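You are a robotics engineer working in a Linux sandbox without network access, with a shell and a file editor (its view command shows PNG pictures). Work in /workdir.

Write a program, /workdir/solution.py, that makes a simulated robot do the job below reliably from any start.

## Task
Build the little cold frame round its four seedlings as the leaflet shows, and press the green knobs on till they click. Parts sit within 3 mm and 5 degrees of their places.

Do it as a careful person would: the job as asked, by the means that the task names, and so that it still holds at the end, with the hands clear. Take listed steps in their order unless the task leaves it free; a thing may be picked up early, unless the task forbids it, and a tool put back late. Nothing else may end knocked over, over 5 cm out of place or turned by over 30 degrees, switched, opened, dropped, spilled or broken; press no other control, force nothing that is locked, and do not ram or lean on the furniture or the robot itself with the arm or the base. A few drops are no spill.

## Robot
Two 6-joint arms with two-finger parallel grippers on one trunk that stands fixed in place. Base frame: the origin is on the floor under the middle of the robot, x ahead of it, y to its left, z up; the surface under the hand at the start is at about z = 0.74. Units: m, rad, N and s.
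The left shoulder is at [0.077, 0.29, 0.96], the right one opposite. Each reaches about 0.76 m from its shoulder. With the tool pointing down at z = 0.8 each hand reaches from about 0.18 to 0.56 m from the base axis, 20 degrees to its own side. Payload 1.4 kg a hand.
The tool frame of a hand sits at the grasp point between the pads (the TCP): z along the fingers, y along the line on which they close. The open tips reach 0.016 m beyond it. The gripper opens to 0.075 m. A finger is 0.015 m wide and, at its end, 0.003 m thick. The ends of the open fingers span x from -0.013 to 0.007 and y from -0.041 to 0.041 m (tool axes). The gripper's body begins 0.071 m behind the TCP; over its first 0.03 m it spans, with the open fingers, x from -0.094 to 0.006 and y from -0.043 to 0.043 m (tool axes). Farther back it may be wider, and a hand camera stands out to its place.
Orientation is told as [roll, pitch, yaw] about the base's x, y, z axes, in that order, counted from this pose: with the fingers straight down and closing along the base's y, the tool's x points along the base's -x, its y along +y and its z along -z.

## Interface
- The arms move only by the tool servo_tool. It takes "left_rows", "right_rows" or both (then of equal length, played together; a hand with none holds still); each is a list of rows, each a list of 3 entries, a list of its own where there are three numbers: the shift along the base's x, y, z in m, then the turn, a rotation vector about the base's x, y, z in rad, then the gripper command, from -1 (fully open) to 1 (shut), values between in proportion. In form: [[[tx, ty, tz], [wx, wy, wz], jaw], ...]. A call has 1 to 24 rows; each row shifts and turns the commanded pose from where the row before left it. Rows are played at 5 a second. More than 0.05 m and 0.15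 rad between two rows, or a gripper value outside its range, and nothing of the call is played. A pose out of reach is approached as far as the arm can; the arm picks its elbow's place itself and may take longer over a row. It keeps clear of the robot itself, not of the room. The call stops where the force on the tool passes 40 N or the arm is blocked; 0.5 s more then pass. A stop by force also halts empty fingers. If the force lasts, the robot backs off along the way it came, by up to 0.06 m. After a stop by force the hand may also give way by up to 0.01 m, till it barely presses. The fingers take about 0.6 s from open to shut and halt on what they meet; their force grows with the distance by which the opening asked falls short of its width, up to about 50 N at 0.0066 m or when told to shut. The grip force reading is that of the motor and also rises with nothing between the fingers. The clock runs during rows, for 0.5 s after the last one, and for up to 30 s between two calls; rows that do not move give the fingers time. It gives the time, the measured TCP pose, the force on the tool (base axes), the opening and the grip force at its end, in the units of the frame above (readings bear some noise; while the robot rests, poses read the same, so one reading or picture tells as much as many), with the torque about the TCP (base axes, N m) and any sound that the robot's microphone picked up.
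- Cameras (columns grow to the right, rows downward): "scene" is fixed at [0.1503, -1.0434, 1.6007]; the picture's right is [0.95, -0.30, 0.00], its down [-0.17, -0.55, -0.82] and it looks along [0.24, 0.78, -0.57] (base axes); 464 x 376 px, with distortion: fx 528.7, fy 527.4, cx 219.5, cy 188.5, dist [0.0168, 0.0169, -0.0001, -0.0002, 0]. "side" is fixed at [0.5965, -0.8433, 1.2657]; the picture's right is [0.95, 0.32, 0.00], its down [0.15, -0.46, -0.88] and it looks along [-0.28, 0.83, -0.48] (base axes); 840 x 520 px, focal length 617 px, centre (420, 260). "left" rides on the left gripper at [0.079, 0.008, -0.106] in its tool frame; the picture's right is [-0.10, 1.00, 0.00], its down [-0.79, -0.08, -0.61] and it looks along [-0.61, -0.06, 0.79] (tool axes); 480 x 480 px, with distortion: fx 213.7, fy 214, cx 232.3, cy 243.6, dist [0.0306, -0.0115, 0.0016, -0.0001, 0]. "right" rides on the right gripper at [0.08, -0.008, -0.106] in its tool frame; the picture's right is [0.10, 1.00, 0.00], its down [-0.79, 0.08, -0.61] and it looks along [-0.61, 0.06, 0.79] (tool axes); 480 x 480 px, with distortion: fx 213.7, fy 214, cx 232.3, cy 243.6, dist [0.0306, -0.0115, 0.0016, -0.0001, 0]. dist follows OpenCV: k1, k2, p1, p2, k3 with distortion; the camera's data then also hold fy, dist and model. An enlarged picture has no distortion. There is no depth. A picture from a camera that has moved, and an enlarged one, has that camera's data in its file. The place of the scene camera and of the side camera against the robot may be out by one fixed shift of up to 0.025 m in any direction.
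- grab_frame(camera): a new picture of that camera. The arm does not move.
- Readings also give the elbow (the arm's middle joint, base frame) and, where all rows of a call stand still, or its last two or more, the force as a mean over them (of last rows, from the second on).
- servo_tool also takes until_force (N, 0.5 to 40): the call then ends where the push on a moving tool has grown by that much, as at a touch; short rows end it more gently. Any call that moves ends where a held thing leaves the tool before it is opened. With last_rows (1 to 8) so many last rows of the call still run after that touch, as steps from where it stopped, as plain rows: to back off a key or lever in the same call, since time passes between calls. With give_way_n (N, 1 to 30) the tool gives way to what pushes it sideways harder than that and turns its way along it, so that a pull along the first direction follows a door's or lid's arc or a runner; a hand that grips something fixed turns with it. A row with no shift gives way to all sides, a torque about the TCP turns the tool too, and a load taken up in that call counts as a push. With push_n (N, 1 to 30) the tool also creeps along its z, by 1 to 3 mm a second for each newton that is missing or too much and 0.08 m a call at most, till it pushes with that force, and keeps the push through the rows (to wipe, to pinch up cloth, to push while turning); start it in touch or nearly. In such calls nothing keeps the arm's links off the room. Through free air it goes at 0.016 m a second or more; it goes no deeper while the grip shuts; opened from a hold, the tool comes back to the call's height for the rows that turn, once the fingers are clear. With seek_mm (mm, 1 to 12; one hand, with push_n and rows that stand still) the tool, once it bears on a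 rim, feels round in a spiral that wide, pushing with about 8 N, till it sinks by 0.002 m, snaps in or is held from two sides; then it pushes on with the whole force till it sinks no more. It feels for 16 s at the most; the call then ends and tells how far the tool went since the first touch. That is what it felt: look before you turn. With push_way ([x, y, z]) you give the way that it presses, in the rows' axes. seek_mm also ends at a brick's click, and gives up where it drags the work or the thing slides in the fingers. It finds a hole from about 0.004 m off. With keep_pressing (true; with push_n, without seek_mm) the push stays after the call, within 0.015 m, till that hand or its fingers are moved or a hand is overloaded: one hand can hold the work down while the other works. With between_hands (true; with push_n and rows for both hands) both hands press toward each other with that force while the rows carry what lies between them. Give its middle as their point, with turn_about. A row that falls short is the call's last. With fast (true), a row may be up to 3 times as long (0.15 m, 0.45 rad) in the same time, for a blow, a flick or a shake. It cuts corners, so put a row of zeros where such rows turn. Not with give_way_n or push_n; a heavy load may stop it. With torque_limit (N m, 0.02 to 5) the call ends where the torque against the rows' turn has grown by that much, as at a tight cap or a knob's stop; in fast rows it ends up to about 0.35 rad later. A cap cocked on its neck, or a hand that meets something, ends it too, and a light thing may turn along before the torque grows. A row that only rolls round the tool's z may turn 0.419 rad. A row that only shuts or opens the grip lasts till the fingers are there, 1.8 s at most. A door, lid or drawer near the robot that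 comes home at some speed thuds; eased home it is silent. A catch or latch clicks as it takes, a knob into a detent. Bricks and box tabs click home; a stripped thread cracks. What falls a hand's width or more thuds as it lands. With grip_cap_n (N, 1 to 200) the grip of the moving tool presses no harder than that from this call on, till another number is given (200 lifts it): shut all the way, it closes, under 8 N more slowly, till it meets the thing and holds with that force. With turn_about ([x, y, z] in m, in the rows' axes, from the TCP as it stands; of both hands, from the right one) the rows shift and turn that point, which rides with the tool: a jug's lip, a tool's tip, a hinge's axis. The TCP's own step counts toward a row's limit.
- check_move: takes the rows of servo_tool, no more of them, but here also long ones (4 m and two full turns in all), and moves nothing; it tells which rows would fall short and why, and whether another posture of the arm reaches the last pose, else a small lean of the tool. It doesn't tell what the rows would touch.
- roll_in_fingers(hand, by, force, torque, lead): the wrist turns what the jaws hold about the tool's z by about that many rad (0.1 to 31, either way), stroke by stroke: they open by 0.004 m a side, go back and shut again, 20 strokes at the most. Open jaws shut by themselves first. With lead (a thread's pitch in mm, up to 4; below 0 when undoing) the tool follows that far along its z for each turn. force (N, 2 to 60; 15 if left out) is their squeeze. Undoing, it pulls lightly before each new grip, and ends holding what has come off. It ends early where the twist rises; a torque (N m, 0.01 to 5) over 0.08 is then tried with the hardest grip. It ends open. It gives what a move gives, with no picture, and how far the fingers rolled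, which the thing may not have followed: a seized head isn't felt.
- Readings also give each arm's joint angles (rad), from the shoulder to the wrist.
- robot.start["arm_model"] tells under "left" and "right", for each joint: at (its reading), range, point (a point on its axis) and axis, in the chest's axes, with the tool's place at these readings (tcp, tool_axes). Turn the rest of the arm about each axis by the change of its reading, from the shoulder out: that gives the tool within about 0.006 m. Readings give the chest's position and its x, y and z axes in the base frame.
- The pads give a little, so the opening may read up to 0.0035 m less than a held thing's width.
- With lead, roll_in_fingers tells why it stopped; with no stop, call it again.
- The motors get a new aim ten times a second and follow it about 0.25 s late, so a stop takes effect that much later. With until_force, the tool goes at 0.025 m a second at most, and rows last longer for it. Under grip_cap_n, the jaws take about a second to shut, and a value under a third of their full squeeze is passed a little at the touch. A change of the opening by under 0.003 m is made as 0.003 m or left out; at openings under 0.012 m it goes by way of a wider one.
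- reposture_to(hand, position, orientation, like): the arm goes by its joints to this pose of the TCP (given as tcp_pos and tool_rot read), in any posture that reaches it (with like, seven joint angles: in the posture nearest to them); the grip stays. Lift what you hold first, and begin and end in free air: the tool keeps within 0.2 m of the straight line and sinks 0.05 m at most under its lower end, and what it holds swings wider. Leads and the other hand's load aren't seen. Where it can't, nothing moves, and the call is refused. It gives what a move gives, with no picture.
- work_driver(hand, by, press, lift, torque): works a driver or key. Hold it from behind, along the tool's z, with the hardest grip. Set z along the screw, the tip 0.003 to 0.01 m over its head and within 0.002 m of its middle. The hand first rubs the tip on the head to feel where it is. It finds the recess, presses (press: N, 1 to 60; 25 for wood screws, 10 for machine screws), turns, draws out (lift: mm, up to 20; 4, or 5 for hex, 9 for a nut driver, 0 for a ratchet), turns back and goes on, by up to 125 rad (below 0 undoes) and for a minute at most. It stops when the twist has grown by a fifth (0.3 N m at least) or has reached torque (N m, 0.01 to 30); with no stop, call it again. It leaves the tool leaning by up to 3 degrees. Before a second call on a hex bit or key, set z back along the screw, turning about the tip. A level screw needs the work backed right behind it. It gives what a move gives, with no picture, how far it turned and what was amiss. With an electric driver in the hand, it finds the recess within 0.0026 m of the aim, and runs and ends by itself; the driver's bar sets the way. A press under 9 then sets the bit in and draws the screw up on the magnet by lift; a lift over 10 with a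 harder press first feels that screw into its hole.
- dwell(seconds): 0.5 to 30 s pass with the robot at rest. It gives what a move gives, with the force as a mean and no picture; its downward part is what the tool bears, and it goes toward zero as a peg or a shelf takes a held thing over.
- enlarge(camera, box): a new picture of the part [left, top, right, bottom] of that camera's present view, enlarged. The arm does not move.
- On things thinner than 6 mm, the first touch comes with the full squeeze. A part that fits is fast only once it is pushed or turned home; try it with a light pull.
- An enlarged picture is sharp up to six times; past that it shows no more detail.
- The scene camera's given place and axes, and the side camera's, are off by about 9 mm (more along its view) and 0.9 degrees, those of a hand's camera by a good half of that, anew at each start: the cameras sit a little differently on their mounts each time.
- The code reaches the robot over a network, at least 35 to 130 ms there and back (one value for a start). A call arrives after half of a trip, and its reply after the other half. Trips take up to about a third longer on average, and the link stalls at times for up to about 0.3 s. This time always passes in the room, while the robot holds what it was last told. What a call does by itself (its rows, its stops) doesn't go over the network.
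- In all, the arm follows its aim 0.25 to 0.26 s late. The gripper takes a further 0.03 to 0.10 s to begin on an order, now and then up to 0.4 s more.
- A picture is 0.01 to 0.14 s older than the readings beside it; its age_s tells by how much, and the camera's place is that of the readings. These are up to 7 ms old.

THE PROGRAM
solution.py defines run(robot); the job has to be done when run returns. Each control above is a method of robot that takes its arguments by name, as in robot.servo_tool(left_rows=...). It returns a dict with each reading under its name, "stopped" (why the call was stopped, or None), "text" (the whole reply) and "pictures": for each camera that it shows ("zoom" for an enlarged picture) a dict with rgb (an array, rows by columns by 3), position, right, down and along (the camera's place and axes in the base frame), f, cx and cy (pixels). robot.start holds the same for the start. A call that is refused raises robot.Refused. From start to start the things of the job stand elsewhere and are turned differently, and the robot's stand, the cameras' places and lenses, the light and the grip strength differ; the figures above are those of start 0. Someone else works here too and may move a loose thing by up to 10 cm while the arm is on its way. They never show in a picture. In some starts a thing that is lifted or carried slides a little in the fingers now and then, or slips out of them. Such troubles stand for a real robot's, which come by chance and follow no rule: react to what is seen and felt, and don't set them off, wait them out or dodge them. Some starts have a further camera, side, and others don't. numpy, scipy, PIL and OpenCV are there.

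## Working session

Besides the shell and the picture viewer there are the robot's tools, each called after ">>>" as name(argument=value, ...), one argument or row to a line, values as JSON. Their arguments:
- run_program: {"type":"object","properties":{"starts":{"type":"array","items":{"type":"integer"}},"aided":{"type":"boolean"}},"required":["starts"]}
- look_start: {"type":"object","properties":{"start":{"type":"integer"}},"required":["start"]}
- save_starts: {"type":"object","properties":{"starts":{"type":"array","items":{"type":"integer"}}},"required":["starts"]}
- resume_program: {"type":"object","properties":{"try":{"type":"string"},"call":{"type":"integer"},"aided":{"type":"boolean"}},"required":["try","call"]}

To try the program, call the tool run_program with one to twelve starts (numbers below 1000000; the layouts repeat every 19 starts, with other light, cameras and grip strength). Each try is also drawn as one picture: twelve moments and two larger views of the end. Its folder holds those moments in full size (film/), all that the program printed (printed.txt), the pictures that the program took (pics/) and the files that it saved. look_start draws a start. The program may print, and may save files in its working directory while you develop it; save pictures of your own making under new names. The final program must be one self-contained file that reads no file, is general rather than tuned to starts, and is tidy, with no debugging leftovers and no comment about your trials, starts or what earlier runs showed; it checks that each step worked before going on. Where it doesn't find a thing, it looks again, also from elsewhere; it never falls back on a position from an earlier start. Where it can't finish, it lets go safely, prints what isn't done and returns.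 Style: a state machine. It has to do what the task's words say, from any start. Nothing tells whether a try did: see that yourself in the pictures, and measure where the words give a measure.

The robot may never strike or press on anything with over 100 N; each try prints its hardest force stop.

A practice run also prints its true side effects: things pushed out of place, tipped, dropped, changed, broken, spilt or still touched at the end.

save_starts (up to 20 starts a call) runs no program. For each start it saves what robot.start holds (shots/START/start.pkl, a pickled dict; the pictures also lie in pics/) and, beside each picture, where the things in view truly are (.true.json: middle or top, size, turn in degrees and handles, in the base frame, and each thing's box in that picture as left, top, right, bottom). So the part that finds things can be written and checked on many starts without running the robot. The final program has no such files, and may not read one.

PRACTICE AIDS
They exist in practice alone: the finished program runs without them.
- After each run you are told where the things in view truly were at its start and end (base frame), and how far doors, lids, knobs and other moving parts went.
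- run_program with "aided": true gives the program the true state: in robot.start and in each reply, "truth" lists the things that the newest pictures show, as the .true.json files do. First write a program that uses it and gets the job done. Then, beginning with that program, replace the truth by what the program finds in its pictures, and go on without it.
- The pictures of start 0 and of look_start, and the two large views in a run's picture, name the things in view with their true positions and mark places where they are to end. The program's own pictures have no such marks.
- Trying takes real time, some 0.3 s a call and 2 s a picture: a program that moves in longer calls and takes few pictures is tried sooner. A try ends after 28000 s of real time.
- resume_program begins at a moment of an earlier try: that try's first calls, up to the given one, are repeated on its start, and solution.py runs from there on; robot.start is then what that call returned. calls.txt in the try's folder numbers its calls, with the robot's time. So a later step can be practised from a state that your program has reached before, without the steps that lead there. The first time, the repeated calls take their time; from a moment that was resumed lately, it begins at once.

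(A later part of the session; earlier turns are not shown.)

```bash
cd /workdir; cat src/f_plan.py
```

```text
from e_bench import *

# ----------------------------------------------------------------------------
# How each kind of part is held, where it goes, and which grasp suits a move.
# ----------------------------------------------------------------------------

class Handling:
    """How a kind of part is held and put in; given in millimetres, degrees and newtons.

    styles: (height on the part, offset along it, lean of the hand, depth toward the finger tips, cost).
    Each style is tried from a number of bearings. entry: how far above its seat the part first meets it.
    """

    def __init__(self, kind, width, styles, bearings, lift, hover=0, entry=0, home=3.5, squeeze=200, floor=-100, posts=()):
        height, along, tilt, depth, costs = np.array(styles, float).T
        grasps = shift(along * MM, 0, height * MM) @ turn('y', -tilt * DEG) @ DOWN @ shift(2 * MM, 0, -depth * MM)
        sunk = floor * MM - carry(grasps, FINGER.skin)[..., 2].min(1)
        grasps = shift(z=sunk.clip(0, None)) @ grasps
        around = [Thing(kind, shift(z=1.0))] + [Thing('post', shift(x * MM, 0, 1.0)) for x in posts]
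        free = clearance([Thing('palm', shift(z=1.0) @ grasps, shape=PALM)], around) > 6 * MM
        free &= clearance([Thing('finger', shift(z=1.0) @ grasps, shape=FINGER)], around[1:]) > 3 * MM
        self.grasps = turn('z', np.arange(bearings) * 2 * np.pi / bearings) @ grasps[free, None]
        self.costs = (costs + (abs(tilt - 15) / 35) ** 2)[free, None]
        self.width, self.lift, self.hover, self.entry, self.home = np.array([width, lift, hover, entry, home]) * MM
        self.squeeze = squeeze
        self.turns = range(0, bearings, max(1, round(SHAPES[kind].symmetry / (2 * np.pi) * bearings)))


def styles(heights, offsets, tilts, depths, price=0.0):
    """Every combination; the first height, offset and depth are the best ones."""
    return [(h, a, t, d, 0.3 * (h != heights[0]) + price * abs(a) + 1.0 * (d != depths[0]))
            for h, a, t, d in itertools.product(heights, offsets, tilts, depths)]


TILTS = (-15, 0, 10, 20, 30, 40, 50, 60)
HANDLING = {
    'base': Handling('base', 21, styles([-6], [-42, 42], TILTS, [13]), 2, lift=40, floor=-8),
    'pot': Handling('pot', 46, styles([42], [0], TILTS[1:], [2]) + [(43, -short, 64, 11, 1 + short / 3) for short in (0, 4, 7, 10)], 24,
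                    lift=60, hover=80, entry=WELL_DEPTH, squeeze=10),
    'post': Handling('post', 22, styles([76, 58], [0], TILTS, [0]), 4, lift=55, hover=60, entry=TENON),
    'short pane': Handling('short pane', 4, styles([82, 64], [0, -20, 20, 35], TILTS, [0], 0.015), 2,
                           lift=35, hover=125, entry=POST_HEIGHT, posts=(-65, 65)),
    'long pane': Handling('long pane', 4, styles([82, 64], [0, -25, 25, -50, 50], TILTS, [0], 0.015), 2,
                          lift=35, hover=125, entry=POST_HEIGHT, posts=(-95, 95)),
    'frame': Handling('frame', 26, styles([5], [0, -15], TILTS, [13], 0.03), 2, lift=40, hover=40, entry=PEG_TOP - POST_HEIGHT, floor=1.5),
    'knob': Handling('knob', 22, styles([16], [0], TILTS[1:], [6]), 24, lift=70, hover=35, entry=11.5, home=5.5, floor=5),
    'lid': Handling('lid', 20, styles([25], [0], TILTS[1:], [3]), 24, lift=55, hover=40, entry=5.7, home=2.5, floor=8)}
HANDLING['frame'].grasps = turn('z', 90 * DEG) @ HANDLING['frame'].grasps
FALLEN = {'pot': Handling('pot', 46, styles([42], [0], (55, 60, 83, 110, -83, -110), [4]), 24, lift=60),
          'post': Handling('post', 22, styles([58, 76], [0], (58, 66, 74, 90, 115, -90, -115), [9.5]), 4, lift=55),
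          'knob': Handling('knob', 22, styles([16], [0], (50, 83, 110, 130, 148, -83, -110), [10.5, 12.5]), 24, lift=70)}


def handling_at(kind, poses):
    return FALLEN[kind] if np.min(lean(poses)) > LYING else HANDLING[kind]


def seat_at(x, y, z, yaw=0):
    return shift(x * MM, y * MM, z * MM) @ turn('z', yaw * DEG)


# The leaflet's steps in their order, each with its seats on the base.
SEATS = {'pot': [seat_at(x, y, -WELL_DEPTH) for x, y in WELLS],
         'post': [seat_at(x, y, 0, 180 + 90 * k) for k, (x, y) in enumerate(CORNERS)],
         'short pane': [seat_at(x, 0, 0, 90) for x in (-95, 95)],
         'long pane': [seat_at(0, y, 0) for y in (-65, 65)],
         'frame': [seat_at(0, 0, POST_HEIGHT)],
         'knob': [seat_at(x, y, POST_HEIGHT + FRAME_HEIGHT) for x, y in CORNERS],
         'lid': [seat_at(x, 0, POST_HEIGHT + LEDGE) for x in (-44.5, 44.5)]}


def rate(arm, tools, rise, opening, obstacles=None, care=1.0):
    """What it costs to bring the hand straight down to each of the tool poses; infinite where it can't be done."""
    heights = shift(z=np.array([0, rise / 2, rise + 0.005]))
    joints, slack = arm.posture(heights @ tools[..., None, :, :])
    slack = slack.min(-1)
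    reached = (slack > 0.03 * care) & ((tools[..., 2, :3] @ HAND_CORNERS.T).min(-1) + tools[..., 2, 3] > TABLE)
    costs = np.where(reached, 0.08 / slack.clip(0.01, None), np.inf)
    if obstacles is not None and reached.any():
        parts = arm.parts(joints[reached].reshape(-1, 6), opening)
        fingers, rest = [clearance(group, obstacles).reshape(-1, 3).min(1) for group in (parts[:2], parts[2:3] + parts[4:])]
        tight = ramp(fingers, 8 * MM, 0) + 2 * ramp(rest, 25 * MM, 0)
        costs[reached] += np.where((fingers > (3 * care - 2) * MM) & (rest > 5 * care * MM), tight, np.inf)
    return costs


class Seat(Node):
    """A place for a kind of part, on the table or in a holder.

    The part comes down from hover and first meets the holder at entry; both are heights above the seat.
    """

    def __init__(self, kind, offset, holder):
        super().__init__(offset, holder)
        handling, self.part = HANDLING[kind], None
        self.hover, self.entry = (handling.hover, handling.entry) if holder else (handling.lift, 0.0)
        if holder and holder.kind == 'pane rack':
            self.entry = (SLOT_TOP - SLOT_FLOOR) * MM


Move = collections.namedtuple('Move', 'arm thing grasp seat')
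PICK_GAP, RELEASE_GAP = 8 * MM, 3 * MM
RELAY, OUT_OF_REACH = 9.0, 40.0
WALLS = ('pot', 'post', 'short pane', 'long pane', 'frame')


def standing(pose):
    """The pose without the little lean that a part has in its holder."""
    return upright(pose, pose[2, 3]) if lean(pose) < 8 * DEG else pose


def pairing_costs(picks, places):
    """For each part and seat the cost of the best grasp for both, or of a relay between two grasps."""
    direct = (picks[..., None, :, :, :] + places).min((-1, -2, -3))
    apart = picks.min((-1, -2, -3)).clip(None, OUT_OF_REACH)[..., None] + places.min((-1, -2, -3)).clip(None, OUT_OF_REACH)
    return np.minimum(direct, apart + RELAY)


def cheapest_pairing(costs):
    """The least sum over the last two axes (parts and seats) when each part gets a seat of its own."""
    parts, seats = costs.shape[-2:]
    if parts > seats:
        return cheapest_pairing(np.swapaxes(costs, -1, -2))
    return np.min([costs[..., range(parts), order].sum(-1) for order in itertools.permutations(range(seats), parts)], axis=0)


class Planner(Bench):
    def __init__(self, robot):
        super().__init__(robot)
        self.seats, self.homes, self.failures, self.shifts = {}, {}, [], collections.Counter()

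    def lay_out_seats(self):
        self.seats = {kind: [Seat(kind, offset, self.base) for offset in offsets] for kind, offsets in SEATS.items()}

    def free_seats(self, kind):
        return [seat for seat in self.seats[kind] if seat.part is None]

    def loose(self, *kinds):
        return [thing for kind in kinds for thing in self.all(kind) if all(seat.part is not thing for seat in self.seats[kind])]

    def ready(self, *kinds):
        return [thing for thing in self.loose(*kinds) if not thing.lies()]

    def fixtures(self, without):
        return [thing for thing in self.things if thing is not without] + [STAND]

    def walls(self):
        return [Thing(kind, seat.pose) for kind in WALLS for seat in self.seats[kind]]

    def lift(self, thing):
        """How far the thing has to be raised to be free."""
        handling = HANDLING[thing.kind]
        return max(handling.lift, handling.hover * (thing.parent is self.base))

    def pick_costs(self, kind, poses, obstacles=None, lift=0.0):
        """Costs by arm, style and bearing, on the last three axes."""
        handling = handling_at(kind, poses)
        tools = poses[..., None, None, :, :] @ handling.grasps
        costs = [rate(arm, tools, max(lift, handling.lift), handling.width + 2 * PICK_GAP, obstacles) for arm in self.arms]
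        return np.stack(costs, -3) + handling.costs

    def picks(self, thing):
        """The costs of picking the thing up now. An arm and a lean of the hand that have failed with it cost more."""
        costs = self.pick_costs(thing.kind, standing(thing.pose), self.fixtures(thing), self.lift(thing))
        tilts = lean(handling_at(thing.kind, thing.pose).grasps)
        for move in self.failures:
            costs[self.arms.index(move.arm)] += 1.5 * (move.thing is thing) * (abs(tilts - lean(move.grasp)) < 5 * DEG)
        return costs

    def place_costs(self, handling, poses, hover, obstacles=None):
        """Costs by arm, style and bearing, with the part turned the best of the ways that look alike."""
        tools = poses[..., None, None, :, :] @ handling.grasps
        costs = np.stack([rate(arm, tools, hover, handling.width + 2 * RELEASE_GAP, obstacles) for arm in self.arms], -3)
        return np.min([np.roll(costs, k, -1) for k in handling.turns], axis=0)

    def seat_costs(self, handling, seats, obstacles=None):
        return self.place_costs(handling, np.array([seat.pose for seat in seats]), seats[0].hover, obstacles)

    def taken(self, seat, thing):
        return any(other is not thing and other.kind in SEATS and norm((other.pose - seat.pose)[:3, 3]) < 0.025 for other in self.things)

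    def move_of(self, thing, seat, costs):
        arm, style, bearing = np.unravel_index(costs.argmin(), costs.shape)
        return Move(self.arms[arm], thing, handling_at(thing.kind, thing.pose).grasps[style, bearing], seat)

    def clear_stops(self, thing, poses, room):
        clear = self.on_table(poses) & (clearance([Thing(thing.kind, poses)], self.fixtures(thing), table=False) > room)
        return [Seat(thing.kind, pose, None) for pose in poses[clear]]

    def stops(self, thing):
        """Places where the thing can be stood on its way."""
        holes = [(seat.offset, self.base) for seat in self.free_seats(thing.kind)]
        if thing.kind == 'post':
            holes += [(seat_at(0, y, BOARD), rack) for rack in self.all('post rack') for y in POST_HOLES]
            holes = [(offset @ turn('z', k * 90 * DEG), holder) for offset, holder in holes for k in range(4)]
        elif 'pane' in thing.kind:
            holes += [(seat_at(0, y, SLOT_FLOOR), rack) for rack in self.all('pane rack') for y in PANE_SLOTS]
        else:
            x, y, yaw = grid(np.arange(0.27, 0.6, 0.03), np.arange(-0.36, 0.45, 0.03), (0, np.pi / 2)[:1 + bool(thing.shape.symmetry)]).T
            return self.clear_stops(thing, shift(x, y, TABLE) @ turn('z', yaw), 0.03)
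        stops = [Seat(thing.kind, offset, holder) for offset, holder in holes]
        return [stop for stop in stops if not self.taken(stop, thing)]

    def beds(self, thing, rest):
        """Places near by where the fallen thing can be laid down in this way of resting."""
        middle = thing.middle() + np.vstack([np.zeros(3), ring(0.06, 0, count=6), ring(0.12, 0, count=8), ring(0.2, 0, count=8)])
        poses = shift(*middle.T[:2], TABLE)[:, None] @ turn('z', np.arange(8) * np.pi / 4) @ rest
        return self.clear_stops(thing, poses.reshape(-1, 4, 4), 0.03)

    def plan_relay(self, thing, stops, places, coming=()):
        """A move to one of the stops from which the thing gets on at these costs, also once the coming things stand in the way."""
        picks, handling = self.picks(thing), handling_at(thing.kind, thing.pose)
        if not stops or not np.isfinite(picks.min() + places.min()):
            return None
        poses, hover = np.array([stop.pose for stop in stops]), stops[0].hover

        def legs(chosen, obstacles):
            first = picks + self.place_costs(handling, poses[chosen], hover, obstacles)
            second = self.pick_costs(thing.kind, poses[chosen], obstacles and [*obstacles, *coming], hover) + places
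            return first, first.min((1, 2, 3)) + second.min((1, 2, 3))

        guesses = legs(slice(None), None)[1]
        order = np.argsort(guesses)[:np.isfinite(guesses).sum()]
        for start in range(0, min(len(order), 80), 16):
            likely = order[start:start + 16]
            first, totals = legs(likely, self.fixtures(thing))
            if np.isfinite(totals.min()):
                return self.move_of(thing, stops[likely[totals.argmin()]], first[totals.argmin()])
        return None

    def plan_parking(self, thing):
        """A move that stands the thing where it is easy to get at when its turn comes."""
        places = self.seat_costs(HANDLING[thing.kind], self.free_seats(thing.kind)).clip(None, RELAY).mean(0)
        return self.plan_relay(thing, self.stops(thing), places, [] if thing.kind in WALLS else self.walls())

    def plan_righting(self):
        """A move that stands a fallen part up, or else lays it down so that it is nearer to being stood up."""
        for thing in self.loose(*FALLEN):
            if thing.lies() and np.isfinite(self.picks(thing).min()):
                move = self.plan_parking(thing)
                places = self.seat_costs(FALLEN[thing.kind], self.stops(thing)).min(0)
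                for rest in RESTS[thing.kind]:
                    if not move and LYING < lean(rest) < lean(thing.pose) + 10 * DEG:
                        move, places = self.plan_relay(thing, self.beds(thing, rest), places), np.zeros_like(places)
                if move and self.shifts[thing] < 6:
                    self.shifts[thing] += 1
                    return move
        return None

    def plan_clearing(self):
        """A move that sets aside a knob or a lid that the walls would shut off."""
        for thing in self.ready('knob', 'lid'):
            obstacles = [other for other in self.fixtures(thing) if other.kind not in WALLS] + self.walls()
            if self.free_seats('post') and not self.shifts[thing] and self.pick_costs(thing.kind, thing.pose, obstacles).min() > 2.2:
                move = self.plan_parking(thing)
                if move:
                    self.shifts[thing] += 1
                    return move
        return None

    def plan_press(self, seat):
        """A move that takes hold of a knob on its peg."""
        costs = self.picks(seat.part)
        if not np.isfinite(costs.min()):
            raise Trouble('no grasp reaches the loose knob')
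        return self.move_of(seat.part, seat, costs)

    def plan_move(self, kind):
        """The move that leaves the rest of the step easiest: near parts and hard seats go first, relays before all."""
        things, seats = self.ready(kind), self.free_seats(kind)
        if not things:
            raise Trouble(f'no grasp gets the fallen {kind} up')
        staying = [other for other in self.fixtures(None) if other not in things]
        later = pairing_costs(self.pick_costs(kind, np.array([standing(thing.pose) for thing in things]), staying),
                              self.seat_costs(HANDLING[kind], seats, staying))
        options = []
        for (i, thing), (j, seat) in itertools.product(enumerate(things), enumerate(seats)):
            if not self.taken(seat, thing):
                rest = np.delete(np.delete(later, i, 0), j, 1)
                total = 0.7 * later[i, j] + (cheapest_pairing(rest) if rest.size else 0)
                options.append((total + 8 * thing.pose[0, 3] - 0.3 * later[:, j].min(), i, j))
        for _, i, j in sorted(options):
            places = self.seat_costs(HANDLING[kind], [seats[j]], self.fixtures(things[i]))[0]
            costs = self.picks(things[i]) + places
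            if costs.min() < RELAY:
                return self.move_of(things[i], seats[j], costs)
            move = self.plan_relay(things[i], self.stops(things[i]), places)
            if move:
                return move
        raise Trouble(f'no grasp gets a {kind} to its place')

    def slides(self, thing):
        """Poses to which the base or the rack can be slid, not far from where it stood, and what each costs."""
        home = self.homes.setdefault(thing, thing.pose)
        places = np.vstack([[0, 0, 0], ring(0.015, 0, count=6), ring(0.03, 0), ring(0.043, 0)])
        poses = (shift(*places.T)[:, None] @ home @ turn('z', np.array([0, -9, 9, -17, 17, -25, 25]) * DEG)).reshape(-1, 4, 4)
        poses = np.concatenate([thing.pose[None], poses])
        steps = step_between(thing.pose, poses)
        group = self.riders(thing)
        others = [other for other in self.things if other not in group]
        room = np.min([clearance([Thing(part.kind, stepped(thing.pose, share * steps) @ inverse(thing.pose) @ part.pose)
                                  for part in group], others, table=False) for share in (0.5, 1.0)], axis=0)
        costs = 2 + norm(steps[:, :3]) / 0.03 + norm(steps[:, 3:]) / 0.4 + 0.4 * (0.005 - room).clip(0, None) / MM
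        costs += (0, 3, np.inf)[min(self.shifts[thing], 2)]
        costs[0] = 0
        return poses, costs

    def plan_slide(self, kind):
        """A move that slides the empty base or the pane rack, if that brings parts or seats into easy reach."""
        rack, = self.all('pane rack')
        base_is_empty = len(self.riders(self.base)) == 1
        if not base_is_empty and 'pane' not in kind:
            return None
        racks, efforts = self.slides(rack)
        bases, base_costs = self.slides(self.base) if base_is_empty else (self.base.pose[None], np.zeros(1))
        efforts = efforts + base_costs[:, None]
        for step in ('post', 'short pane', 'long pane', 'frame'):
            things, seats = self.ready(step), self.free_seats(step)
            if things and seats:
                sources = [racks @ thing.offset if thing.parent is rack else thing.pose[None] for thing in things]
                picks = self.pick_costs(step, np.stack(np.broadcast_arrays(*sources), 1))
                places = self.place_costs(HANDLING[step], bases[:, None] @ [seat.offset for seat in seats], seats[0].hover)
                efforts = efforts + cheapest_pairing(np.array([pairing_costs(picks, place) for place in places]))
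        to_base, to_rack = np.unravel_index(efforts.argmin(), efforts.shape)
        if base_is_empty and to_base:
            handles, goal = [self.base], bases[to_base] @ inverse(self.base.pose)
        elif 'pane' in kind and to_rack:
            handles, goal = self.riders(rack)[1:], racks[to_rack] @ inverse(rack.pose)
        else:
            return None
        costs = [self.pick_costs(handle.kind, standing(handle.pose), self.fixtures(handle))
                 + self.pick_costs(handle.kind, goal @ standing(handle.pose)) for handle in handles]
        best = int(np.argmin([cost.min() for cost in costs]))
        if not np.isfinite(costs[best].min()):
            return None
        return self.move_of(handles[best], Node(goal @ standing(handles[best].pose)), costs[best])
```

```bash
cd /workdir; cat src/g_job.py; cat dev/suffix.py
```

```text
from f_plan import *

# ----------------------------------------------------------------------------
# The job, as a state machine: each state is a method that returns the next one.
# ----------------------------------------------------------------------------

SETBACKS = 10


class Lost(Trouble):
    """A thing is not where it should be."""

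    def __init__(self, thing):
        super().__init__(f'the {thing.kind} is not where it should be')
        self.thing = thing


def is_flat(thing):
    return thing.kind not in ('pot', 'knob', 'lid')


def grip_doubt(thing, size=1.0):
    """How a held thing may lie otherwise between the pads."""
    sway = 0.2 if is_flat(thing) else size
    return spread(2 * size, 0.25, 2 * size, sway, 2 * size, sway, about=inverse(thing.offset))


def straighten(thing):
    """A flat thing lies flat between the pads: takes the rest out of its offset in the hand."""
    if is_flat(thing):
        tool = inverse(thing.offset)
        axis = np.eye(3)[abs(tool[:3, 1]).argmax()]
        axis *= axis @ tool[:3, 1] / abs(axis @ tool[:3, 1])
        thing.offset = inverse(stepped(tool, [*-axis * (axis @ tool[:3, 3]), *np.cross(tool[:3, 1], axis)]))


def foot_misses(thing, goal):
    """For the corners of the thing's foot: the way from where they would be at the goal to where they are."""
    corners = np.vstack(thing.shape.solids)
    foot = corners[corners[:, 2] < corners[:, 2].min() + 1 * MM] * ((1, 1, 1) if thing.shape.symmetry else (0, 0, 1))
    return carry(thing.pose, foot) - carry(goal, foot)


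def level_miss(thing, goal):
    return norm(foot_misses(thing, goal)[:, :2]).max()


def sits_on(thing, seat):
    """Whether the thing is in its seat, turned any of the ways that look alike."""
    off, symmetry = inverse(seat.pose) @ thing.pose, thing.shape.symmetry or 1e-6
    turned = (heading(off) + symmetry / 2) % symmetry - symmetry / 2
    return norm(off[:3, 3]) < 3 * MM and np.hypot(lean(off), turned) < 5 * DEG


def has_clicked(arm):
    return 'snap' in arm.heard or 'click' in arm.heard


class Job(Planner):
    def __init__(self, robot):
        super().__init__(robot)
        self.move, self.origin, self.goal, self.anchor = None, None, None, None
        self.troubles, self.surveys, self.surveyed, self.unpressed, self.lost = [], 0, False, [], []

    def run(self):
        state = self.wake
        while state:
            try:
                state = state()
            except Trouble as trouble:
                self.troubles.append(trouble)
                state = self.recover if len(self.troubles) <= SETBACKS else self.give_up

    # Before the building.

    def wake(self):
        """Calibrates each arm by looking at the base from many postures."""
        for arm in self.arms:
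            self.park(arm)
        sightings, tips, misfits, self.base = [], {}, np.zeros(0), None
        for arm in self.arms:
            self.find_base(arm)
            for count, _ in enumerate(self.tour(arm, self.varied_postures(arm, 7 + len(self.troubles)))):
                if arm not in tips and (seen := self.sight_fingers(arm)) is not None:
                    tips[arm] = seen
                view = self.look(arm, self.base.corners(), 25)
                pose = self.sight_base(view)
                if pose is not None:
                    pose = pose @ turn('z', np.pi * (pose[:2, 0] @ self.base.pose[:2, 0] < 0))
                    sightings.append((arm, arm.read_joints(), inverse(view.pose) @ pose))
                if sightings and (count == 1 or count >= 6):
                    misfits = self.calibrate(sightings, tips)
            self.park(arm)
        if len(tips) < 2 or (misfits < 6).sum() < 0.8 * max(14, len(misfits)):
            raise Trouble('the arms are not calibrated')
        self.things.append(self.base)
        self.lay_out_seats()
        return self.survey

    def half_table(self, arm):
        return grid(np.arange(0.24, 0.8, 0.04), np.arange(-0.1, 0.6, 0.04) * -arm.side, [TABLE])

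    def find_base(self, arm):
        middle = grid(np.arange(0.3, 0.6, 0.04), np.arange(-0.15, 0.3, 0.04), [TABLE])
        for _ in self.tour(arm, self.cover(arm, middle, 3 + len(self.troubles))):
            pose = self.sight_base(self.look(arm))
            if pose is not None:
                self.base = self.base or Thing('base', upright(pose, TABLE + BOARD * MM))
                return
        raise Trouble('the base is not to be seen')

    def survey(self):
        """Finds whatever is not known yet, and the holders anew. Each survey looks from more places than the last."""
        self.surveys += 1
        views = []
        for arm in self.arms:
            arm.opening = 0.0
            views += [self.look(arm) for _ in self.tour(arm, self.cover(arm, self.half_table(arm), min(3 + self.surveys, 7)))]
            self.park(arm)
        for holder in [self.base] + self.racks():
            self.find_again(holder, views)
        for kind in self.missing():
            self.spot(kind, views)
        if self.missing():
            raise Trouble(f'a {self.missing()[0]} is not to be seen')
        for rack in self.racks():
            if len(self.riders(rack)) > 1:
                self.check_rack(rack)
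        if self.table is None:
            self.outline_table()
        self.lost = [thing for thing in self.lost if not self.seek(thing, views)]
        if self.lost:
            raise Trouble(f'a {self.lost[0].kind} is not to be found')
        self.surveyed = True
        return self.choose

    # One part after another.

    def choose(self):
        self.move = None
        if not self.surveyed:
            return self.survey
        if any('pop' in arm.heard for arm in self.arms):
            self.unpressed = [seat for seat in self.seats['knob'] if seat.part]
        for arm in self.arms:
            arm.heard = ''
        kind = next((kind for kind in self.seats if self.free_seats(kind)), None)
        if self.unpressed:
            self.move = self.plan_press(self.unpressed[0])
        elif kind:
            self.move = self.plan_righting() or self.plan_slide(kind) or self.plan_clearing() or self.plan_move(kind)
        return self.grasp if self.move else self.inspect

    def reach(self, arm, tool, rise):
        """Takes the hand to a height above the tool pose."""
        postures = arm.posture(shift(z=np.array([0, rise])) @ tool)[0]
        self.make_way(arm, postures)
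        self.travel(arm, postures[1])

    def observe(self, arms, thing, freedom, holder, points, sure):
        return self.match([self.look(arm, points, 25) for arm in arms], thing, freedom, holder, sure)

    def sight(self, arms, thing, size=1.0):
        """Measures a thing that stands on the table or in its holder. Tells whether it is there."""
        return self.observe(arms, thing, size * holder_doubt(thing), thing.parent, thing.corners(), CERTAIN * (size >= 1))[0] >= FOUND

    def grasp(self):
        arm, thing, grasp, seat = self.move
        handling = HANDLING[thing.kind]
        arm.opening = handling.width + 2 * PICK_GAP
        self.reach(arm, standing(thing.pose) @ grasp, handling.lift)
        eyes = [arm]
        if not self.sight(eyes, thing):
            eyes = [arm, self.other(arm)]
            self.watch(eyes[1], thing.corners(), 40 * DEG)
            if not self.sight(eyes, thing):
                raise Lost(thing)
        for _ in range(3):
            arm.bring(standing(thing.pose) @ grasp, until_force=12)
            self.sight(eyes, thing, 0.4)
            if norm((standing(thing.pose) @ grasp - arm.hand.pose)[:3, 3] * (1, 1, 0.7)) < 1.8 * MM:
                break
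        off = untwist(inverse(arm.hand.pose) @ thing.pose @ grasp)
        arm.grip(0.0, grip_cap_n=handling.squeeze)
        self.check_hold(arm, thing)
        if not isinstance(seat, Seat):
            return self.slide
        if seat in self.unpressed:
            self.anchor = arm.hand.pose
            return self.press
        self.origin, lift = Seat(thing.kind, standing(thing.offset), thing.parent), self.lift(thing)
        thing.parent, thing.offset = arm.hand, twist(off * (1, 0, 1, 1, 1, 1)) @ inverse(grasp)
        arm.held = thing
        arm.glide([[0, 0, height, 0, 0, 0] for height in np.linspace(0, lift, int(lift / 0.04) + 2)[1:]])
        return self.carry

    def slide(self):
        arm, handle, _, goal = self.move
        holder, start = handle.parent or handle, standing(handle.pose)
        self.shifts[holder] += 1
        moves = stepped(start, np.linspace(0, 1, 9)[1:, None] * step_between(start, goal.pose)) @ inverse(start)
        arm.glide(step_between(arm.hand.pose, moves @ arm.hand.pose))
        holder.offset = moves[-2] @ holder.offset
        arm.grip(HANDLING[handle.kind].width + 2 * PICK_GAP)
        arm.rise(HANDLING[handle.kind].lift)
        if holder is not self.base:
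            self.check_rack(holder)
        elif not self.sight([arm], holder, 1.5):
            raise Lost(holder)
        return self.choose

    def holds(self, arm, thing):
        return abs(arm.read('width') + 1.5 * MM - HANDLING[thing.kind].width) < 3.5 * MM and arm.read('width') > 1.5 * MM

    def check_hold(self, arm, thing):
        if not self.holds(arm, thing):
            raise Lost(thing)

    def best_turn(self, seat):
        """How to turn the held part at the seat, or None if the arm can't bring it there as it is held."""
        arm, thing = self.move[:2]
        handling = HANDLING[thing.kind]
        turns = turn('z', np.array(handling.turns) * 2 * np.pi / handling.grasps.shape[1])
        costs = rate(arm, seat.pose @ turns @ inverse(thing.offset), seat.hover, handling.width + 2 * RELEASE_GAP, self.fixtures(thing), 0.1)
        return Node(turns[costs.argmin()], seat) if np.isfinite(costs.min()) else None

    def carry(self):
        arm, thing, _, seat = self.move
        self.check_hold(arm, thing)
        straighten(thing)
        self.observe([arm], thing, grip_doubt(thing), None, thing.corners(), FOUND)
        self.goal = self.best_turn(seat)
        if not self.goal:
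            raise Trouble(f'the {thing.kind} can not be brought to its place as it is held')
        self.reach(arm, self.goal.pose @ inverse(thing.offset), seat.hover)
        if seat.parent:
            self.watch(self.other(arm), self.scene_points(), 35 * DEG)
        return self.insert

    def scene_points(self):
        """Corners of a box around the seat and the part that hangs over it."""
        thing, seat = self.move.thing, self.move.seat
        corners = np.vstack(thing.shape.solids)
        half = np.maximum(abs(corners[:, :2]).max(0) + 0.012, 0.055 if thing.kind == 'knob' else 0.04)
        return carry(self.goal.pose, block(*half, (-0.01, seat.entry + min(corners[:, 2].max(), 0.05))))

    def measure(self, size=1.0):
        """Measures the part against its seat, with the cameras of both hands. Gives its matching share."""
        arm, thing, _, seat = self.move
        if arm.held:
            self.check_hold(arm, thing)
            straighten(thing)
        freedom = grip_doubt(thing, size) if arm.held else spread(1, 1, 1, 1, 1, 1 * bool(thing.shape.symmetry))
        points = np.vstack([self.scene_points(), thing.corners()])
        sure = (CERTAIN if size >= 1 else CONFIRMED) if arm.held else 0.0
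        share, holder_share = self.observe(self.arms if seat.parent else [arm], thing, freedom, seat.parent, points, sure)
        if seat.parent and holder_share < FOUND:
            raise Lost(seat.parent)
        return share

    def align(self, offset, tolerance):
        """Brings the held part to an offset from its seat."""
        arm, thing, _, seat = self.move
        for attempt in range(7):
            goal = offset @ self.goal.pose
            poised = norm((thing.pose - goal)[:3, 2]) < 3 * DEG and abs((thing.pose - goal)[2, 3]) < 2 * MM
            if poised and level_miss(thing, goal) < tolerance * (1 + 0.1 * attempt):
                return
            arm.bring(goal @ inverse(thing.offset), until_force=10)
            self.measure(0.5)

    def height(self):
        """How far the part's foot is above its seat, at the highest."""
        return foot_misses(self.move.thing, self.goal.pose)[:, 2].max()

    def lower(self):
        """Lets the part down, at first only into the mouth of its seat. Tells whether it has gone all the way."""
        arm, thing, _, seat = self.move
        self.anchor = arm.hand.pose
        for level in (max(seat.entry - 7 * MM, -3 * MM), -3 * MM):
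            if self.height() > max(level, 0) + 1 * MM:
                if arm.rise(level - self.height(), until_force=8) or self.height() > max(level, 0) + 4.5 * MM:
                    break
        self.measure(0.7)
        return self.height() < HANDLING[thing.kind].home and level_miss(thing, self.goal.pose) < 4 * MM

    def insert(self):
        """Tries the seat till the part goes in, each time a little farther from where the cameras have it."""
        arm, thing, _, seat = self.move
        self.measure()
        if 'pane' in thing.kind:
            self.align(shift(z=seat.hover), 1.5 * MM)
        for attempt in range(9):
            aside = 0.3 * MM * max(attempt - 1, 0) * np.array([np.cos(2.4 * attempt), np.sin(2.4 * attempt)])
            self.align(shift(*aside, seat.entry + 3 * MM), 1.0 * MM if seat.parent and thing.kind != 'pot' else 1.4 * MM)
            if self.lower():
                return self.press if seat in self.seats['knob'] else self.release
            arm.rise(seat.entry + 5 * MM - self.height())
            if attempt % 3 == 2 and seat.parent:
                self.watch(self.other(arm), self.scene_points(), 35 * DEG, away=0.15)
            self.measure()
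        raise Trouble(f'the {thing.kind} does not go in')

    def press(self):
        """Pushes the knob down, harder and harder, till it clicks. One that has clicked before may stay silent."""
        arm, seat = self.move.arm, self.move.seat
        for force in (6, 11, 16, 20, 24, 27, 30, 33, 35, 35):
            if has_clicked(arm) or arm.bear(force, self.anchor):
                break
        for _ in range(5):
            if arm.load() > 3:
                arm.bear(1, self.anchor)
        if seat in self.unpressed:
            self.unpressed.remove(seat)
        elif not has_clicked(arm):
            raise Trouble('the knob does not click')
        return self.release

    def release(self):
        arm, thing, _, seat = self.move
        arm.grip(HANDLING[thing.kind].width + 2 * RELEASE_GAP)
        arm.held = None
        thing.ride(seat.parent)
        arm.rise(min(seat.hover, 0.06))
        return self.choose if seat.part is thing else self.verify

    def verify(self):
        """Checks that the part stays where it was put, from further places before it is taken to be amiss."""
        arm, thing, _, seat = self.move
        final, seen = seat in self.seats[thing.kind], False
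        for elevation in (None, 55, 35):
            if elevation:
                self.watch(arm, self.scene_points(), elevation * DEG, away=0.12)
            thing.offset = seat.offset @ self.goal.offset
            seen = self.measure() >= FOUND
            if seen and (not final or thing.kind == 'knob' or sits_on(thing, seat)):
                break
        else:
            raise Trouble(f'the {thing.kind} is not in its place') if seen else Lost(thing)
        if not final:
            return self.choose
        if thing.kind == 'knob' and not has_clicked(arm):
            self.unpressed.append(seat)
        seat.part = thing
        if thing.kind == 'frame':
            for upper in self.seats['knob'] + self.seats['lid']:
                upper.offset, upper.parent = inverse(seat.offset) @ upper.offset, thing
        return self.choose

    # The end, and setbacks.

    def inspect(self):
        """Looks the finished cold frame over with both hands. A lid that has come out of its place is put in anew."""
        frame, = self.all('frame')
        points = np.vstack([frame.corners(), self.base.corners()])
        for arm in self.arms:
            self.watch(arm, points, 45 * DEG)
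        for seat in self.seats['lid']:
            lid = seat.part
            share = self.observe(self.arms, lid, spread(2, 2, 2, 1, 1, 1), frame, frame.corners(), 0.0)[0]
            if share < FOUND or not sits_on(lid, seat):
                seat.part = None
                raise Lost(lid) if share < FOUND else Trouble('a lid is not in its place')
        return self.finish

    def refuge(self):
        """Where to put the held part down: as near as can be to where it came from, and not where that has failed."""
        thing = self.move.thing
        failed = [move.seat.pose for move in self.failures if move.thing is thing]

        def effort(stop):
            return norm((stop.pose - self.origin.pose)[:3, 3]) + any(norm((stop.pose - pose)[:3, 3]) < 0.01 for pose in failed)

        return next(filter(self.best_turn, sorted([self.origin] + self.stops(thing), key=effort)[:40]), None)

    def recover(self):
        """Frees the hand, putting a held part down, and has the table surveyed anew."""
        trouble, self.surveyed = self.troubles[-1], False
        if not self.seats:
            return self.wake
        lost = [trouble.thing] if isinstance(trouble, Lost) else []
        if self.move:
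            arm, thing, _, seat = self.move
            self.failures.append(self.move)
            near_seat = norm((thing.pose - seat.pose)[:2, 3]) < 0.02
            if arm.held and self.holds(arm, thing):
                arm.rise(np.clip(seat.pose[2, 3] + seat.hover - thing.pose[2, 3], 0, seat.hover) * near_seat)
                refuge = self.refuge()
                if not refuge:
                    return self.give_up
                self.move = self.move._replace(seat=refuge)
                return self.carry
            if arm.held and near_seat:
                return self.release
            if arm.held:
                thing.parent, thing.offset = self.origin.parent, self.origin.offset
                lost.append(thing)
            self.let_go(arm, thing)
        self.lost = [thing for thing in self.loose(*SEATS) if thing in self.lost + lost]
        return self.choose

    def let_go(self, arm, thing):
        handling = HANDLING[thing.kind]
        arm.grip(handling.width + 2 * PICK_GAP)
        arm.held = None
        arm.rise(np.clip(0.96 - arm.hand.pose[2, 3], 0, handling.lift))

    def give_up(self):
        """Lowers a held part till it rests, lets go and tells what is left to do."""
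        if self.move:
            arm, thing = self.move[:2]
            if arm.held:
                arm.rise(TABLE - thing.corners()[:, 2].min(), until_force=6)
                thing.ride(None)
            self.let_go(arm, thing)
        left = [f'{len(self.free_seats(kind))} x {kind}' for kind in self.seats if self.free_seats(kind)]
        left += ['a knob that may be loose'] * bool(self.unpressed)
        print(f'Stopped, since {self.troubles[-1]}. Not done: {", ".join(left) if self.seats else "all of it"}.')
        return self.finish

    def finish(self):
        for arm in self.arms:
            self.park(arm)
        return None


def run(robot):
    Job(robot).run()


# ---- development harness ----
import os, pickle, time, sys, builtins, traceback, json
np.set_printoptions(precision=2, suppress=True, linewidth=190)
DEV = dict(n=0, k=0, clock=0.0, out=None, fits=[], job=None)


def trace(*a):
    if DEV['out']:
        print('%4d %6.1f' % (DEV['n'], DEV['clock']), *a, file=DEV['out'], flush=True)


class Recorder:
    def __init__(self, robot):
        self.r, self.start, self.Refused = robot, robot.start, robot.Refused

    def __getattr__(self, name):
        def call(**kw):
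            reply = getattr(self.r, name)(**kw)
            DEV['n'] += 1
            DEV['clock'] = reply.get('clock', DEV['clock'])
            if name != 'enlarge':
                h = 'left' if 'left_rows' in kw else 'right'
                odd = [l for l in reply['text'].split('\n') if not l.startswith(('left', 'right', 'chest', 'clock', 'truth', 'stopped', 'heard'))] + [(k, reply[k]) for k in reply if not k.startswith(('left', 'right', 'chest', 'clock', 'truth', 'stopped', 'text', 'pictures'))]
                opts = {k: v for k, v in kw.items() if not k.endswith('rows')}
                if opts or reply['stopped'] or odd or DEV.get('all') or sys._getframe(3).f_code.co_name in ('grip', 'bear'):
                    trace('   ', h[0], len(kw.get(h + '_rows', [])), 'rows', opts, 'at', (np.array(reply[h + '_tcp_pos']) * 1000).round(1).tolist(), 'F', reply[h + '_wrist_force'],
                          'w %.1f' % (reply[h + '_width'] * 1000), 'g', reply[h + '_grasp_force'], (reply['stopped'] or '')[:75], odd or '')
            return reply
        return call


def overlay(view, things, others=(), scale=1):
    im = cv2.resize((view.rgb * (0.7 + 0.3 * view.clear[..., None])).astype(np.uint8), None, fx=scale, fy=scale, interpolation=cv2.INTER_CUBIC)
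    for k, t in enumerate(things):
        e = visible_edges(t, view, [o for o in others if o.kind != t.kind or norm(o.pose[:3, 3] - t.pose[:3, 3]) > .012])
        if len(e):
            for p in view.project(carry(t.pose, e[:, :3]))[0]:
                cv2.circle(im, tuple(np.clip((p + .5) * scale * 8 - 4, -1e5, 1e5).astype(int)), 5, (255, 0, 255) if k == 0 else (0, 90, 255), -1, cv2.LINE_AA, 3)
    return im


class Saver(pickle.Pickler):
    def persistent_id(self, o):
        if isinstance(o, Recorder): return ('robot',)
        if isinstance(o, Trouble): return ('trouble', str(o), getattr(o, 'thing', None))
        if isinstance(o, Shape):
            for k, s in [*SHAPES.items(), ('finger', FINGER), ('palm', PALM), ('unseen', UNSEEN.shape), ('stand', STAND.shape)]:
                if s is o: return ('shape', k)
        if isinstance(o, type) and o.__name__ in globals() and globals()[o.__name__] is o: return ('class', o.__name__)
        if isinstance(o, np.ndarray) and o.ndim == 2 and o.shape[1] == 6 and len(o) > 3000: return ('none',)
        if isinstance(o, np.ndarray) and o.ndim >= 2 and o.shape[:2] == (480, 480) and o.dtype == np.float32 and o.ndim == 3: return ('none',)


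class Loader(pickle.Unpickler):
    robot = None
    def persistent_load(self, p):
        if p[0] == 'robot': return self.robot
        if p[0] == 'trouble': return Lost(p[2]) if p[2] else Trouble(p[1])
        if p[0] == 'shape': return {**SHAPES, 'finger': FINGER, 'palm': PALM, 'unseen': UNSEEN.shape, 'stand': STAND.shape}[p[1]]
        if p == ('class', 'Lost'): return lambda *a: Lost.__new__(Lost, *a)
        if p[0] == 'class': return globals()[p[1]]


def load(path, robot=None):
    l = Loader(open(path, 'rb')); l.robot = robot
    return l.load()


def instrument():
    global fit
    plain = fit
    def logged(freedoms, things, views, others=(), **kw):
        who = sys._getframe(1).f_code.co_name
        k = 1
        while who in ('observe', 'match'): k += 1; who = sys._getframe(k).f_code.co_name
        quiet = who in ('sight_base', 'spot', 'sight_fingers', 'best_fit', 'seek', '<listcomp>')
        before = [n.offset for n in freedoms]
        if not quiet:
            DEV['k'] += 1
            with open('fits/%04d.pkl' % DEV['k'], 'wb') as f: Saver(f).dump((freedoms, things, views, list(others)))
        shares = plain(freedoms, things, views, others, **kw)
        if not quiet:
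            moved = ['%s %.1f/%.1f' % (getattr(n, 'kind', 'hand')[:5], norm(untwist(inverse(b) @ n.offset)[:3]) * 1000, norm(untwist(inverse(b) @ n.offset)[3:]) / DEG) for n, b in zip(freedoms, before)]
            trace('  fit', DEV['k'], who, things[0].kind, shares, *moved)
            cv2.imwrite('fits/%04d.jpg' % DEV['k'], np.hstack([overlay(v, things, others) for v in views[:3]])[..., ::-1])
        return shares
    fit = logged
    global best_fit
    plain_best = best_fit
    def logged_best(node, starts, freedoms, things, views, others, *a):
        k = 1
        while (who := sys._getframe(k).f_code.co_name) in ('observe', 'match'): k += 1
        before = inverse(views[0].pose) @ things[0].pose
        if who == 'examine':
            DEV['k'] += 1
            with open('fits/%04d.pkl' % DEV['k'], 'wb') as f: Saver(f).dump((freedoms, things, views, list(others)))
        shares = plain_best(node, starts, freedoms, things, views, others, *a)
        d = untwist(inverse(before) @ inverse(views[0].pose) @ things[0].pose)
        if who in ('examine', 'find_again') or norm(d[:3]) > .003 or norm(d[3:]) > .05:
            if who != 'examine': DEV['k'] += 1
            trace('  JUMP', DEV['k'], who, things[0].kind, shares, '%.1f/%.1f' % (norm(d[:3]) * 1000, norm(d[3:]) / DEG), things[0].pose[:3, 3] * 1000, things[0].pose[:3, 2])
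            cv2.imwrite('fits/%04d.jpg' % DEV['k'], np.hstack([overlay(v, things, others) for v in views[:3]])[..., ::-1])
        return shares
    best_fit = logged_best
    def wrap(name):
        method = getattr(Job, name)
        def state(self):
            m = self.move
            trace('STATE', name, *([m.arm.name, m.thing.kind, m.thing.pose[:3, 3] * 1000, 'to', (m.seat.pose[:3, 3] * 1000).round(), 'tilt %.0f' % (180 - lean(m.grasp) / DEG)] if name == 'grasp' else []))
            with open('snaps/%d.pkl' % DEV['n'], 'wb') as f: Saver(f).dump((name, DEV['n'], self))
            if name == 'choose' and self.seats and any(k in STOP_AFTER and not self.free_seats(k) for k in self.seats): return None
            try: return method(self)
            except Trouble as t:
                trace('TROUBLE', t); print(DEV['n'], name, 'trouble:', t); raise
        state.__name__ = name
        setattr(Job, name, state)
    for name in STATES:
        if hasattr(Job, name): wrap(name)
    def after(name, note):
        method = getattr(Job, name)
        def noted(self, *a, **k):
            r = method(self, *a, **k); note(self, r, *a); return r
        setattr(Job, name, noted)
    def note_measure(self, r, *a):
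        t = self.move.thing; e = step_between(self.goal.pose, t.pose)
        trace('      off', e[:3] * 1000, e[3:] / DEG, 'miss %.1f' % (level_miss(t, self.goal.pose) * 1000))
    after('measure', note_measure)
    glide = Arm.glide
    def noted_glide(self, steps, **k):
        a = self.frames(self.joints)[3]; r = glide(self, steps, **k)
        with open('glides.txt', 'a') as f: print(DEV['n'], self.side, int(bool(r)), *np.round(np.array(steps)[-1] * 1000, 2), *np.round(step_between(a, self.frames(self.joints)[3]) * 1000, 2), file=f)
        return r
    Arm.glide = noted_glide
    def note_cal(self, r, sightings, tips):
        trace('  calibrate', r.round(1), self.base.pose[:2, 3] * 1000)
        pickle.dump(([(a.name, q, s) for a, q, s in sightings], {a.name: t for a, t in tips.items()}, {a.name: a.given_mount for a in self.arms}), open('cal.pkl', 'wb'))
    after('calibrate', note_cal)
    after('spot', lambda self, r, kind, *a: trace('  spot', kind, [(t.pose[:2, 3] * 1000).round().tolist() for t in self.all(kind)]))


STATES = 'wake survey choose grasp slide carry insert press release verify recover relocate inspect give_up finish'.split()
STOP_AFTER, RESUME, AT = [], None, None


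def run(robot):
    os.makedirs('fits', exist_ok=True); os.makedirs('snaps', exist_ok=True)
    DEV['out'] = open('trace.txt', 'w'); t0 = time.time()
    instrument()
    robot = Recorder(robot)
    if RESUME:
        name, DEV['n'], job = load(RESUME, robot)
        for arm in job.arms:
            errors, arm.errors = arm.errors, 0 * arm.errors
            arm.postures = arm.sample_postures(); arm.errors = errors
        for k, v in dict(origin=None, anchor=None, troubles=[], surveys=1, surveyed=True, unpressed=[], failures=[], shifts=collections.Counter(), grooves=collections.defaultdict(float), lost=[], table=None).items():
            job.__dict__.setdefault(k, v)
        for a in job.arms: a.__dict__.setdefault('heard', '')
        if job.table is None and job.all('leaflet'): job.outline_table()
        job.wake = getattr(job, AT or name)
    else:
        job = Job(robot)
    DEV['job'] = job
    try:
        job.run()
    except Exception:
        traceback.print_exc(file=sys.stdout, limit=-4)
    print('done', {k: sum(s.part is not None for s in v) for k, v in job.seats.items()}, 'real %.0f cpu %.0f' % (time.time() - t0, time.process_time()))
```

```bash
cd /workdir; cat dev/tr.sh dev/env.sh dev/util.py dev/fv.py dev/ed.py; ls runs/026_start28 runs/026_start18 runs/026_start17 runs/026_start34; tail -5 runs/026_start18/trace.txt | cut -c1-200; grep -c . runs/026_start18/trace.txt; grep TROUBLE runs/026_start18/trace.txt runs/026_start28/trace.txt
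```

```text
#!/bin/bash
# tr.sh run from to : compact trace
awk -v a=${2:-0} -v b=${3:-99999} '$1>=a && $1<=b' /workdir/runs/$1/trace.txt | sed -E "s/stopped in row [0-9]+ \((left|right) hand\): the force on the tool changed.*/STOP/; s/\{'until_force': ([0-9.]+)\}/u\1/; s/ +/ /g; s/^ //; s/^([0-9]+) [0-9.]+ /\1 /" | cut -c1-${W:-150}
export OMP_NUM_THREADS=1 OPENBLAS_NUM_THREADS=1 PYTHONPATH=$PYTHONPATH:/workdir/dev
import sys,time,glob,pickle; sys.path.insert(0,'/workdir/src')
import importlib,os
_last=sorted(glob.glob('/workdir/src/[a-z]_*.py'))[-1]
globals().update({k:v for k,v in vars(importlib.import_module(os.path.basename(_last)[:-3])).items() if not k.startswith('__')})
from mont import mont
import truth
exec(open('/workdir/dev/suffix.py').read())
def log(run):
    f=open(glob.glob(f'/workdir/runs/{run}')[0]+'/log.pkl','rb'); L=[]
    while True:
        try: L.append(pickle.load(f))
        except EOFError: return L
def data(run): return pickle.load(open(glob.glob(f'/workdir/runs/{run}')[0]+'/data.pkl','rb'))
def loadfit(run,k):
    fr,th,vs,ot=load(f'/workdir/runs/{run}/fits/{k:04d}.pkl')
    for v in vs: v.rgb=v.picture['rgb'].astype(np.float32)
    return fr,th,vs,ot
def crop(view,points,size=620,things=(),others=(),pad=8):
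    p=view.project(np.array(points))[0]; c=(p.min(0)+p.max(0))/2; h=np.ptp(p,axis=0).max()/2+pad; s=size/(2*h)
    M=np.array([[s,0,(h-c[0])*s],[0,s,(h-c[1])*s]]); im=cv2.warpAffine(view.picture['rgb'],M,(size,size),flags=cv2.INTER_CUBIC)
    for k,t in enumerate(things):
        e=visible_edges(t,view,others)
        for q in view.project(carry(t.pose,e[:,:3]))[0]:
            cv2.circle(im,tuple(np.clip((M@np.r_[q,1])*8,-1e5,1e5).astype(int)),8,(255,0,255) if k==0 else (0,90,255),-1,cv2.LINE_AA,3)
    return im
def rectify(view,pose,xr,zr,y=0,res=8):
    X,Z=np.meshgrid(np.arange(xr[0],xr[1],1/res),np.arange(zr[1],zr[0],-1/res))
    p=view.project(carry(pose,np.stack([X,0*X+y,Z],-1).reshape(-1,3)*MM))[0].reshape(X.shape+(2,)).astype(np.float32)
    im=cv2.remap(view.picture['rgb'],p,None,cv2.INTER_CUBIC)
    for x in range(int(xr[0])//10*10,int(xr[1]),10): cv2.line(im,(int((x-xr[0])*res),0),(int((x-xr[0])*res),14),(255,0,0)); cv2.putText(im,str(x),(int((x-xr[0])*res),26),0,.4,(255,0,0))
    for z in range(int(zr[0])//10*10,int(zr[1]),10): cv2.line(im,(0,int((zr[1]-z)*res)),(14,int((zr[1]-z)*res)),(255,0,0)); cv2.putText(im,str(z),(14,int((zr[1]-z)*res)),0,.4,(255,0,0))
    return im
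import sys,cv2,numpy as np
ims=[cv2.imread('/workdir/runs/%s/fits/%04d.jpg'%(sys.argv[1],int(k))) for k in sys.argv[2:]]
cells=[im[:,i:i+480] for im in ims for i in range(0,im.shape[1],480)]
cols=4 if len(cells)>4 else 2
while len(cells)%cols: cells.append(cells[0]*0)
out=np.vstack([np.hstack(cells[i:i+cols]) for i in range(0,len(cells),cols)])
if cols==2: out=cv2.resize(out,None,fx=1.6,fy=1.6,interpolation=cv2.INTER_CUBIC)
cv2.imwrite('/workdir/view/a.png',out)
def sub(p,a,b):
    p='/workdir/src/'+[f for f in __import__('os').listdir('/workdir/src') if f.startswith(p+'_')][0] if len(p)==1 else p
    s=open(p).read(); assert a in s,(p,a); open(p,'w').write(s.replace(a,b))
def cut(p,a,b,new):
    p='/workdir/src/'+[f for f in __import__('os').listdir('/workdir/src') if f.startswith(p+'_')][0] if len(p)==1 else p
    s=open(p).read(); i=s.index(a); j=s.index(b,i+1) if b else len(s); open(p,'w').write(s[:i]+new+s[j:])
runs/026_start17:
cal.pkl
calls.txt
film.png
fits
glides.txt
printed.txt
snaps
solution.py
trace.txt

runs/026_start18:
cal.pkl
fits
glides.txt
printed.txt
snaps
solution.py
trace.txt

runs/026_start28:
cal.pkl
fits
glides.txt
printed.txt
snaps
solution.py
trace.txt

runs/026_start34:
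cal.pkl
calls.txt
film.png
fits
glides.txt
printed.txt
snaps
solution.py
trace.txt
 522  547.1     l 1 rows {'until_force': 10} at [469.3, 78.7, 939.2] F [-1.1, 1.6, -1.1] w 3.2 g 57.6  
 524  547.1   fit 132 measure short pane [0.59 0.89 0.76 0.83 0.73 0.87] base 0.3/0.0 hand 1.4/0.2 hand 0.2/0.0 short 0.2/0.2
 524  547.1       off [-0.46 -0.47 95.88] [-0.02 -0.12 -0.18] miss 0.8
 525  579.1     l 1 rows {'until_force': 8} at [467.8, 79.8, 926.1] F [1.3, -0.9, 0.5] w 3.2 g 58.2  
 526  583.9     l 3 rows {'until_force': 8} at [470.0, 78.4, 846.8] F [-0.2, 0.4, 0.6] w 3.2 g 58.5  
499
runs/026_start28/trace.txt: 141  170.3 TROUBLE the right arm was stopped on its way: stopped in row 5 (right hand): the held thing left the tool; the commanded pose is now the measured one
runs/026_start28/trace.txt: 185  230.8 TROUBLE a pot is not to be found
runs/026_start28/trace.txt: 224  290.4 TROUBLE the pot is not where it should be
runs/026_start28/trace.txt: 282  372.9 TROUBLE the pot is not where it should be
runs/026_start28/trace.txt: 342  451.8 TROUBLE the pot is not where it should be
runs/026_start28/trace.txt: 391  519.9 TROUBLE the pot is not where it should be
runs/026_start28/trace.txt: 444  598.0 TROUBLE a pot is not to be found
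runs/026_start28/trace.txt: 491  665.6 TROUBLE the pot is not where it should be
```

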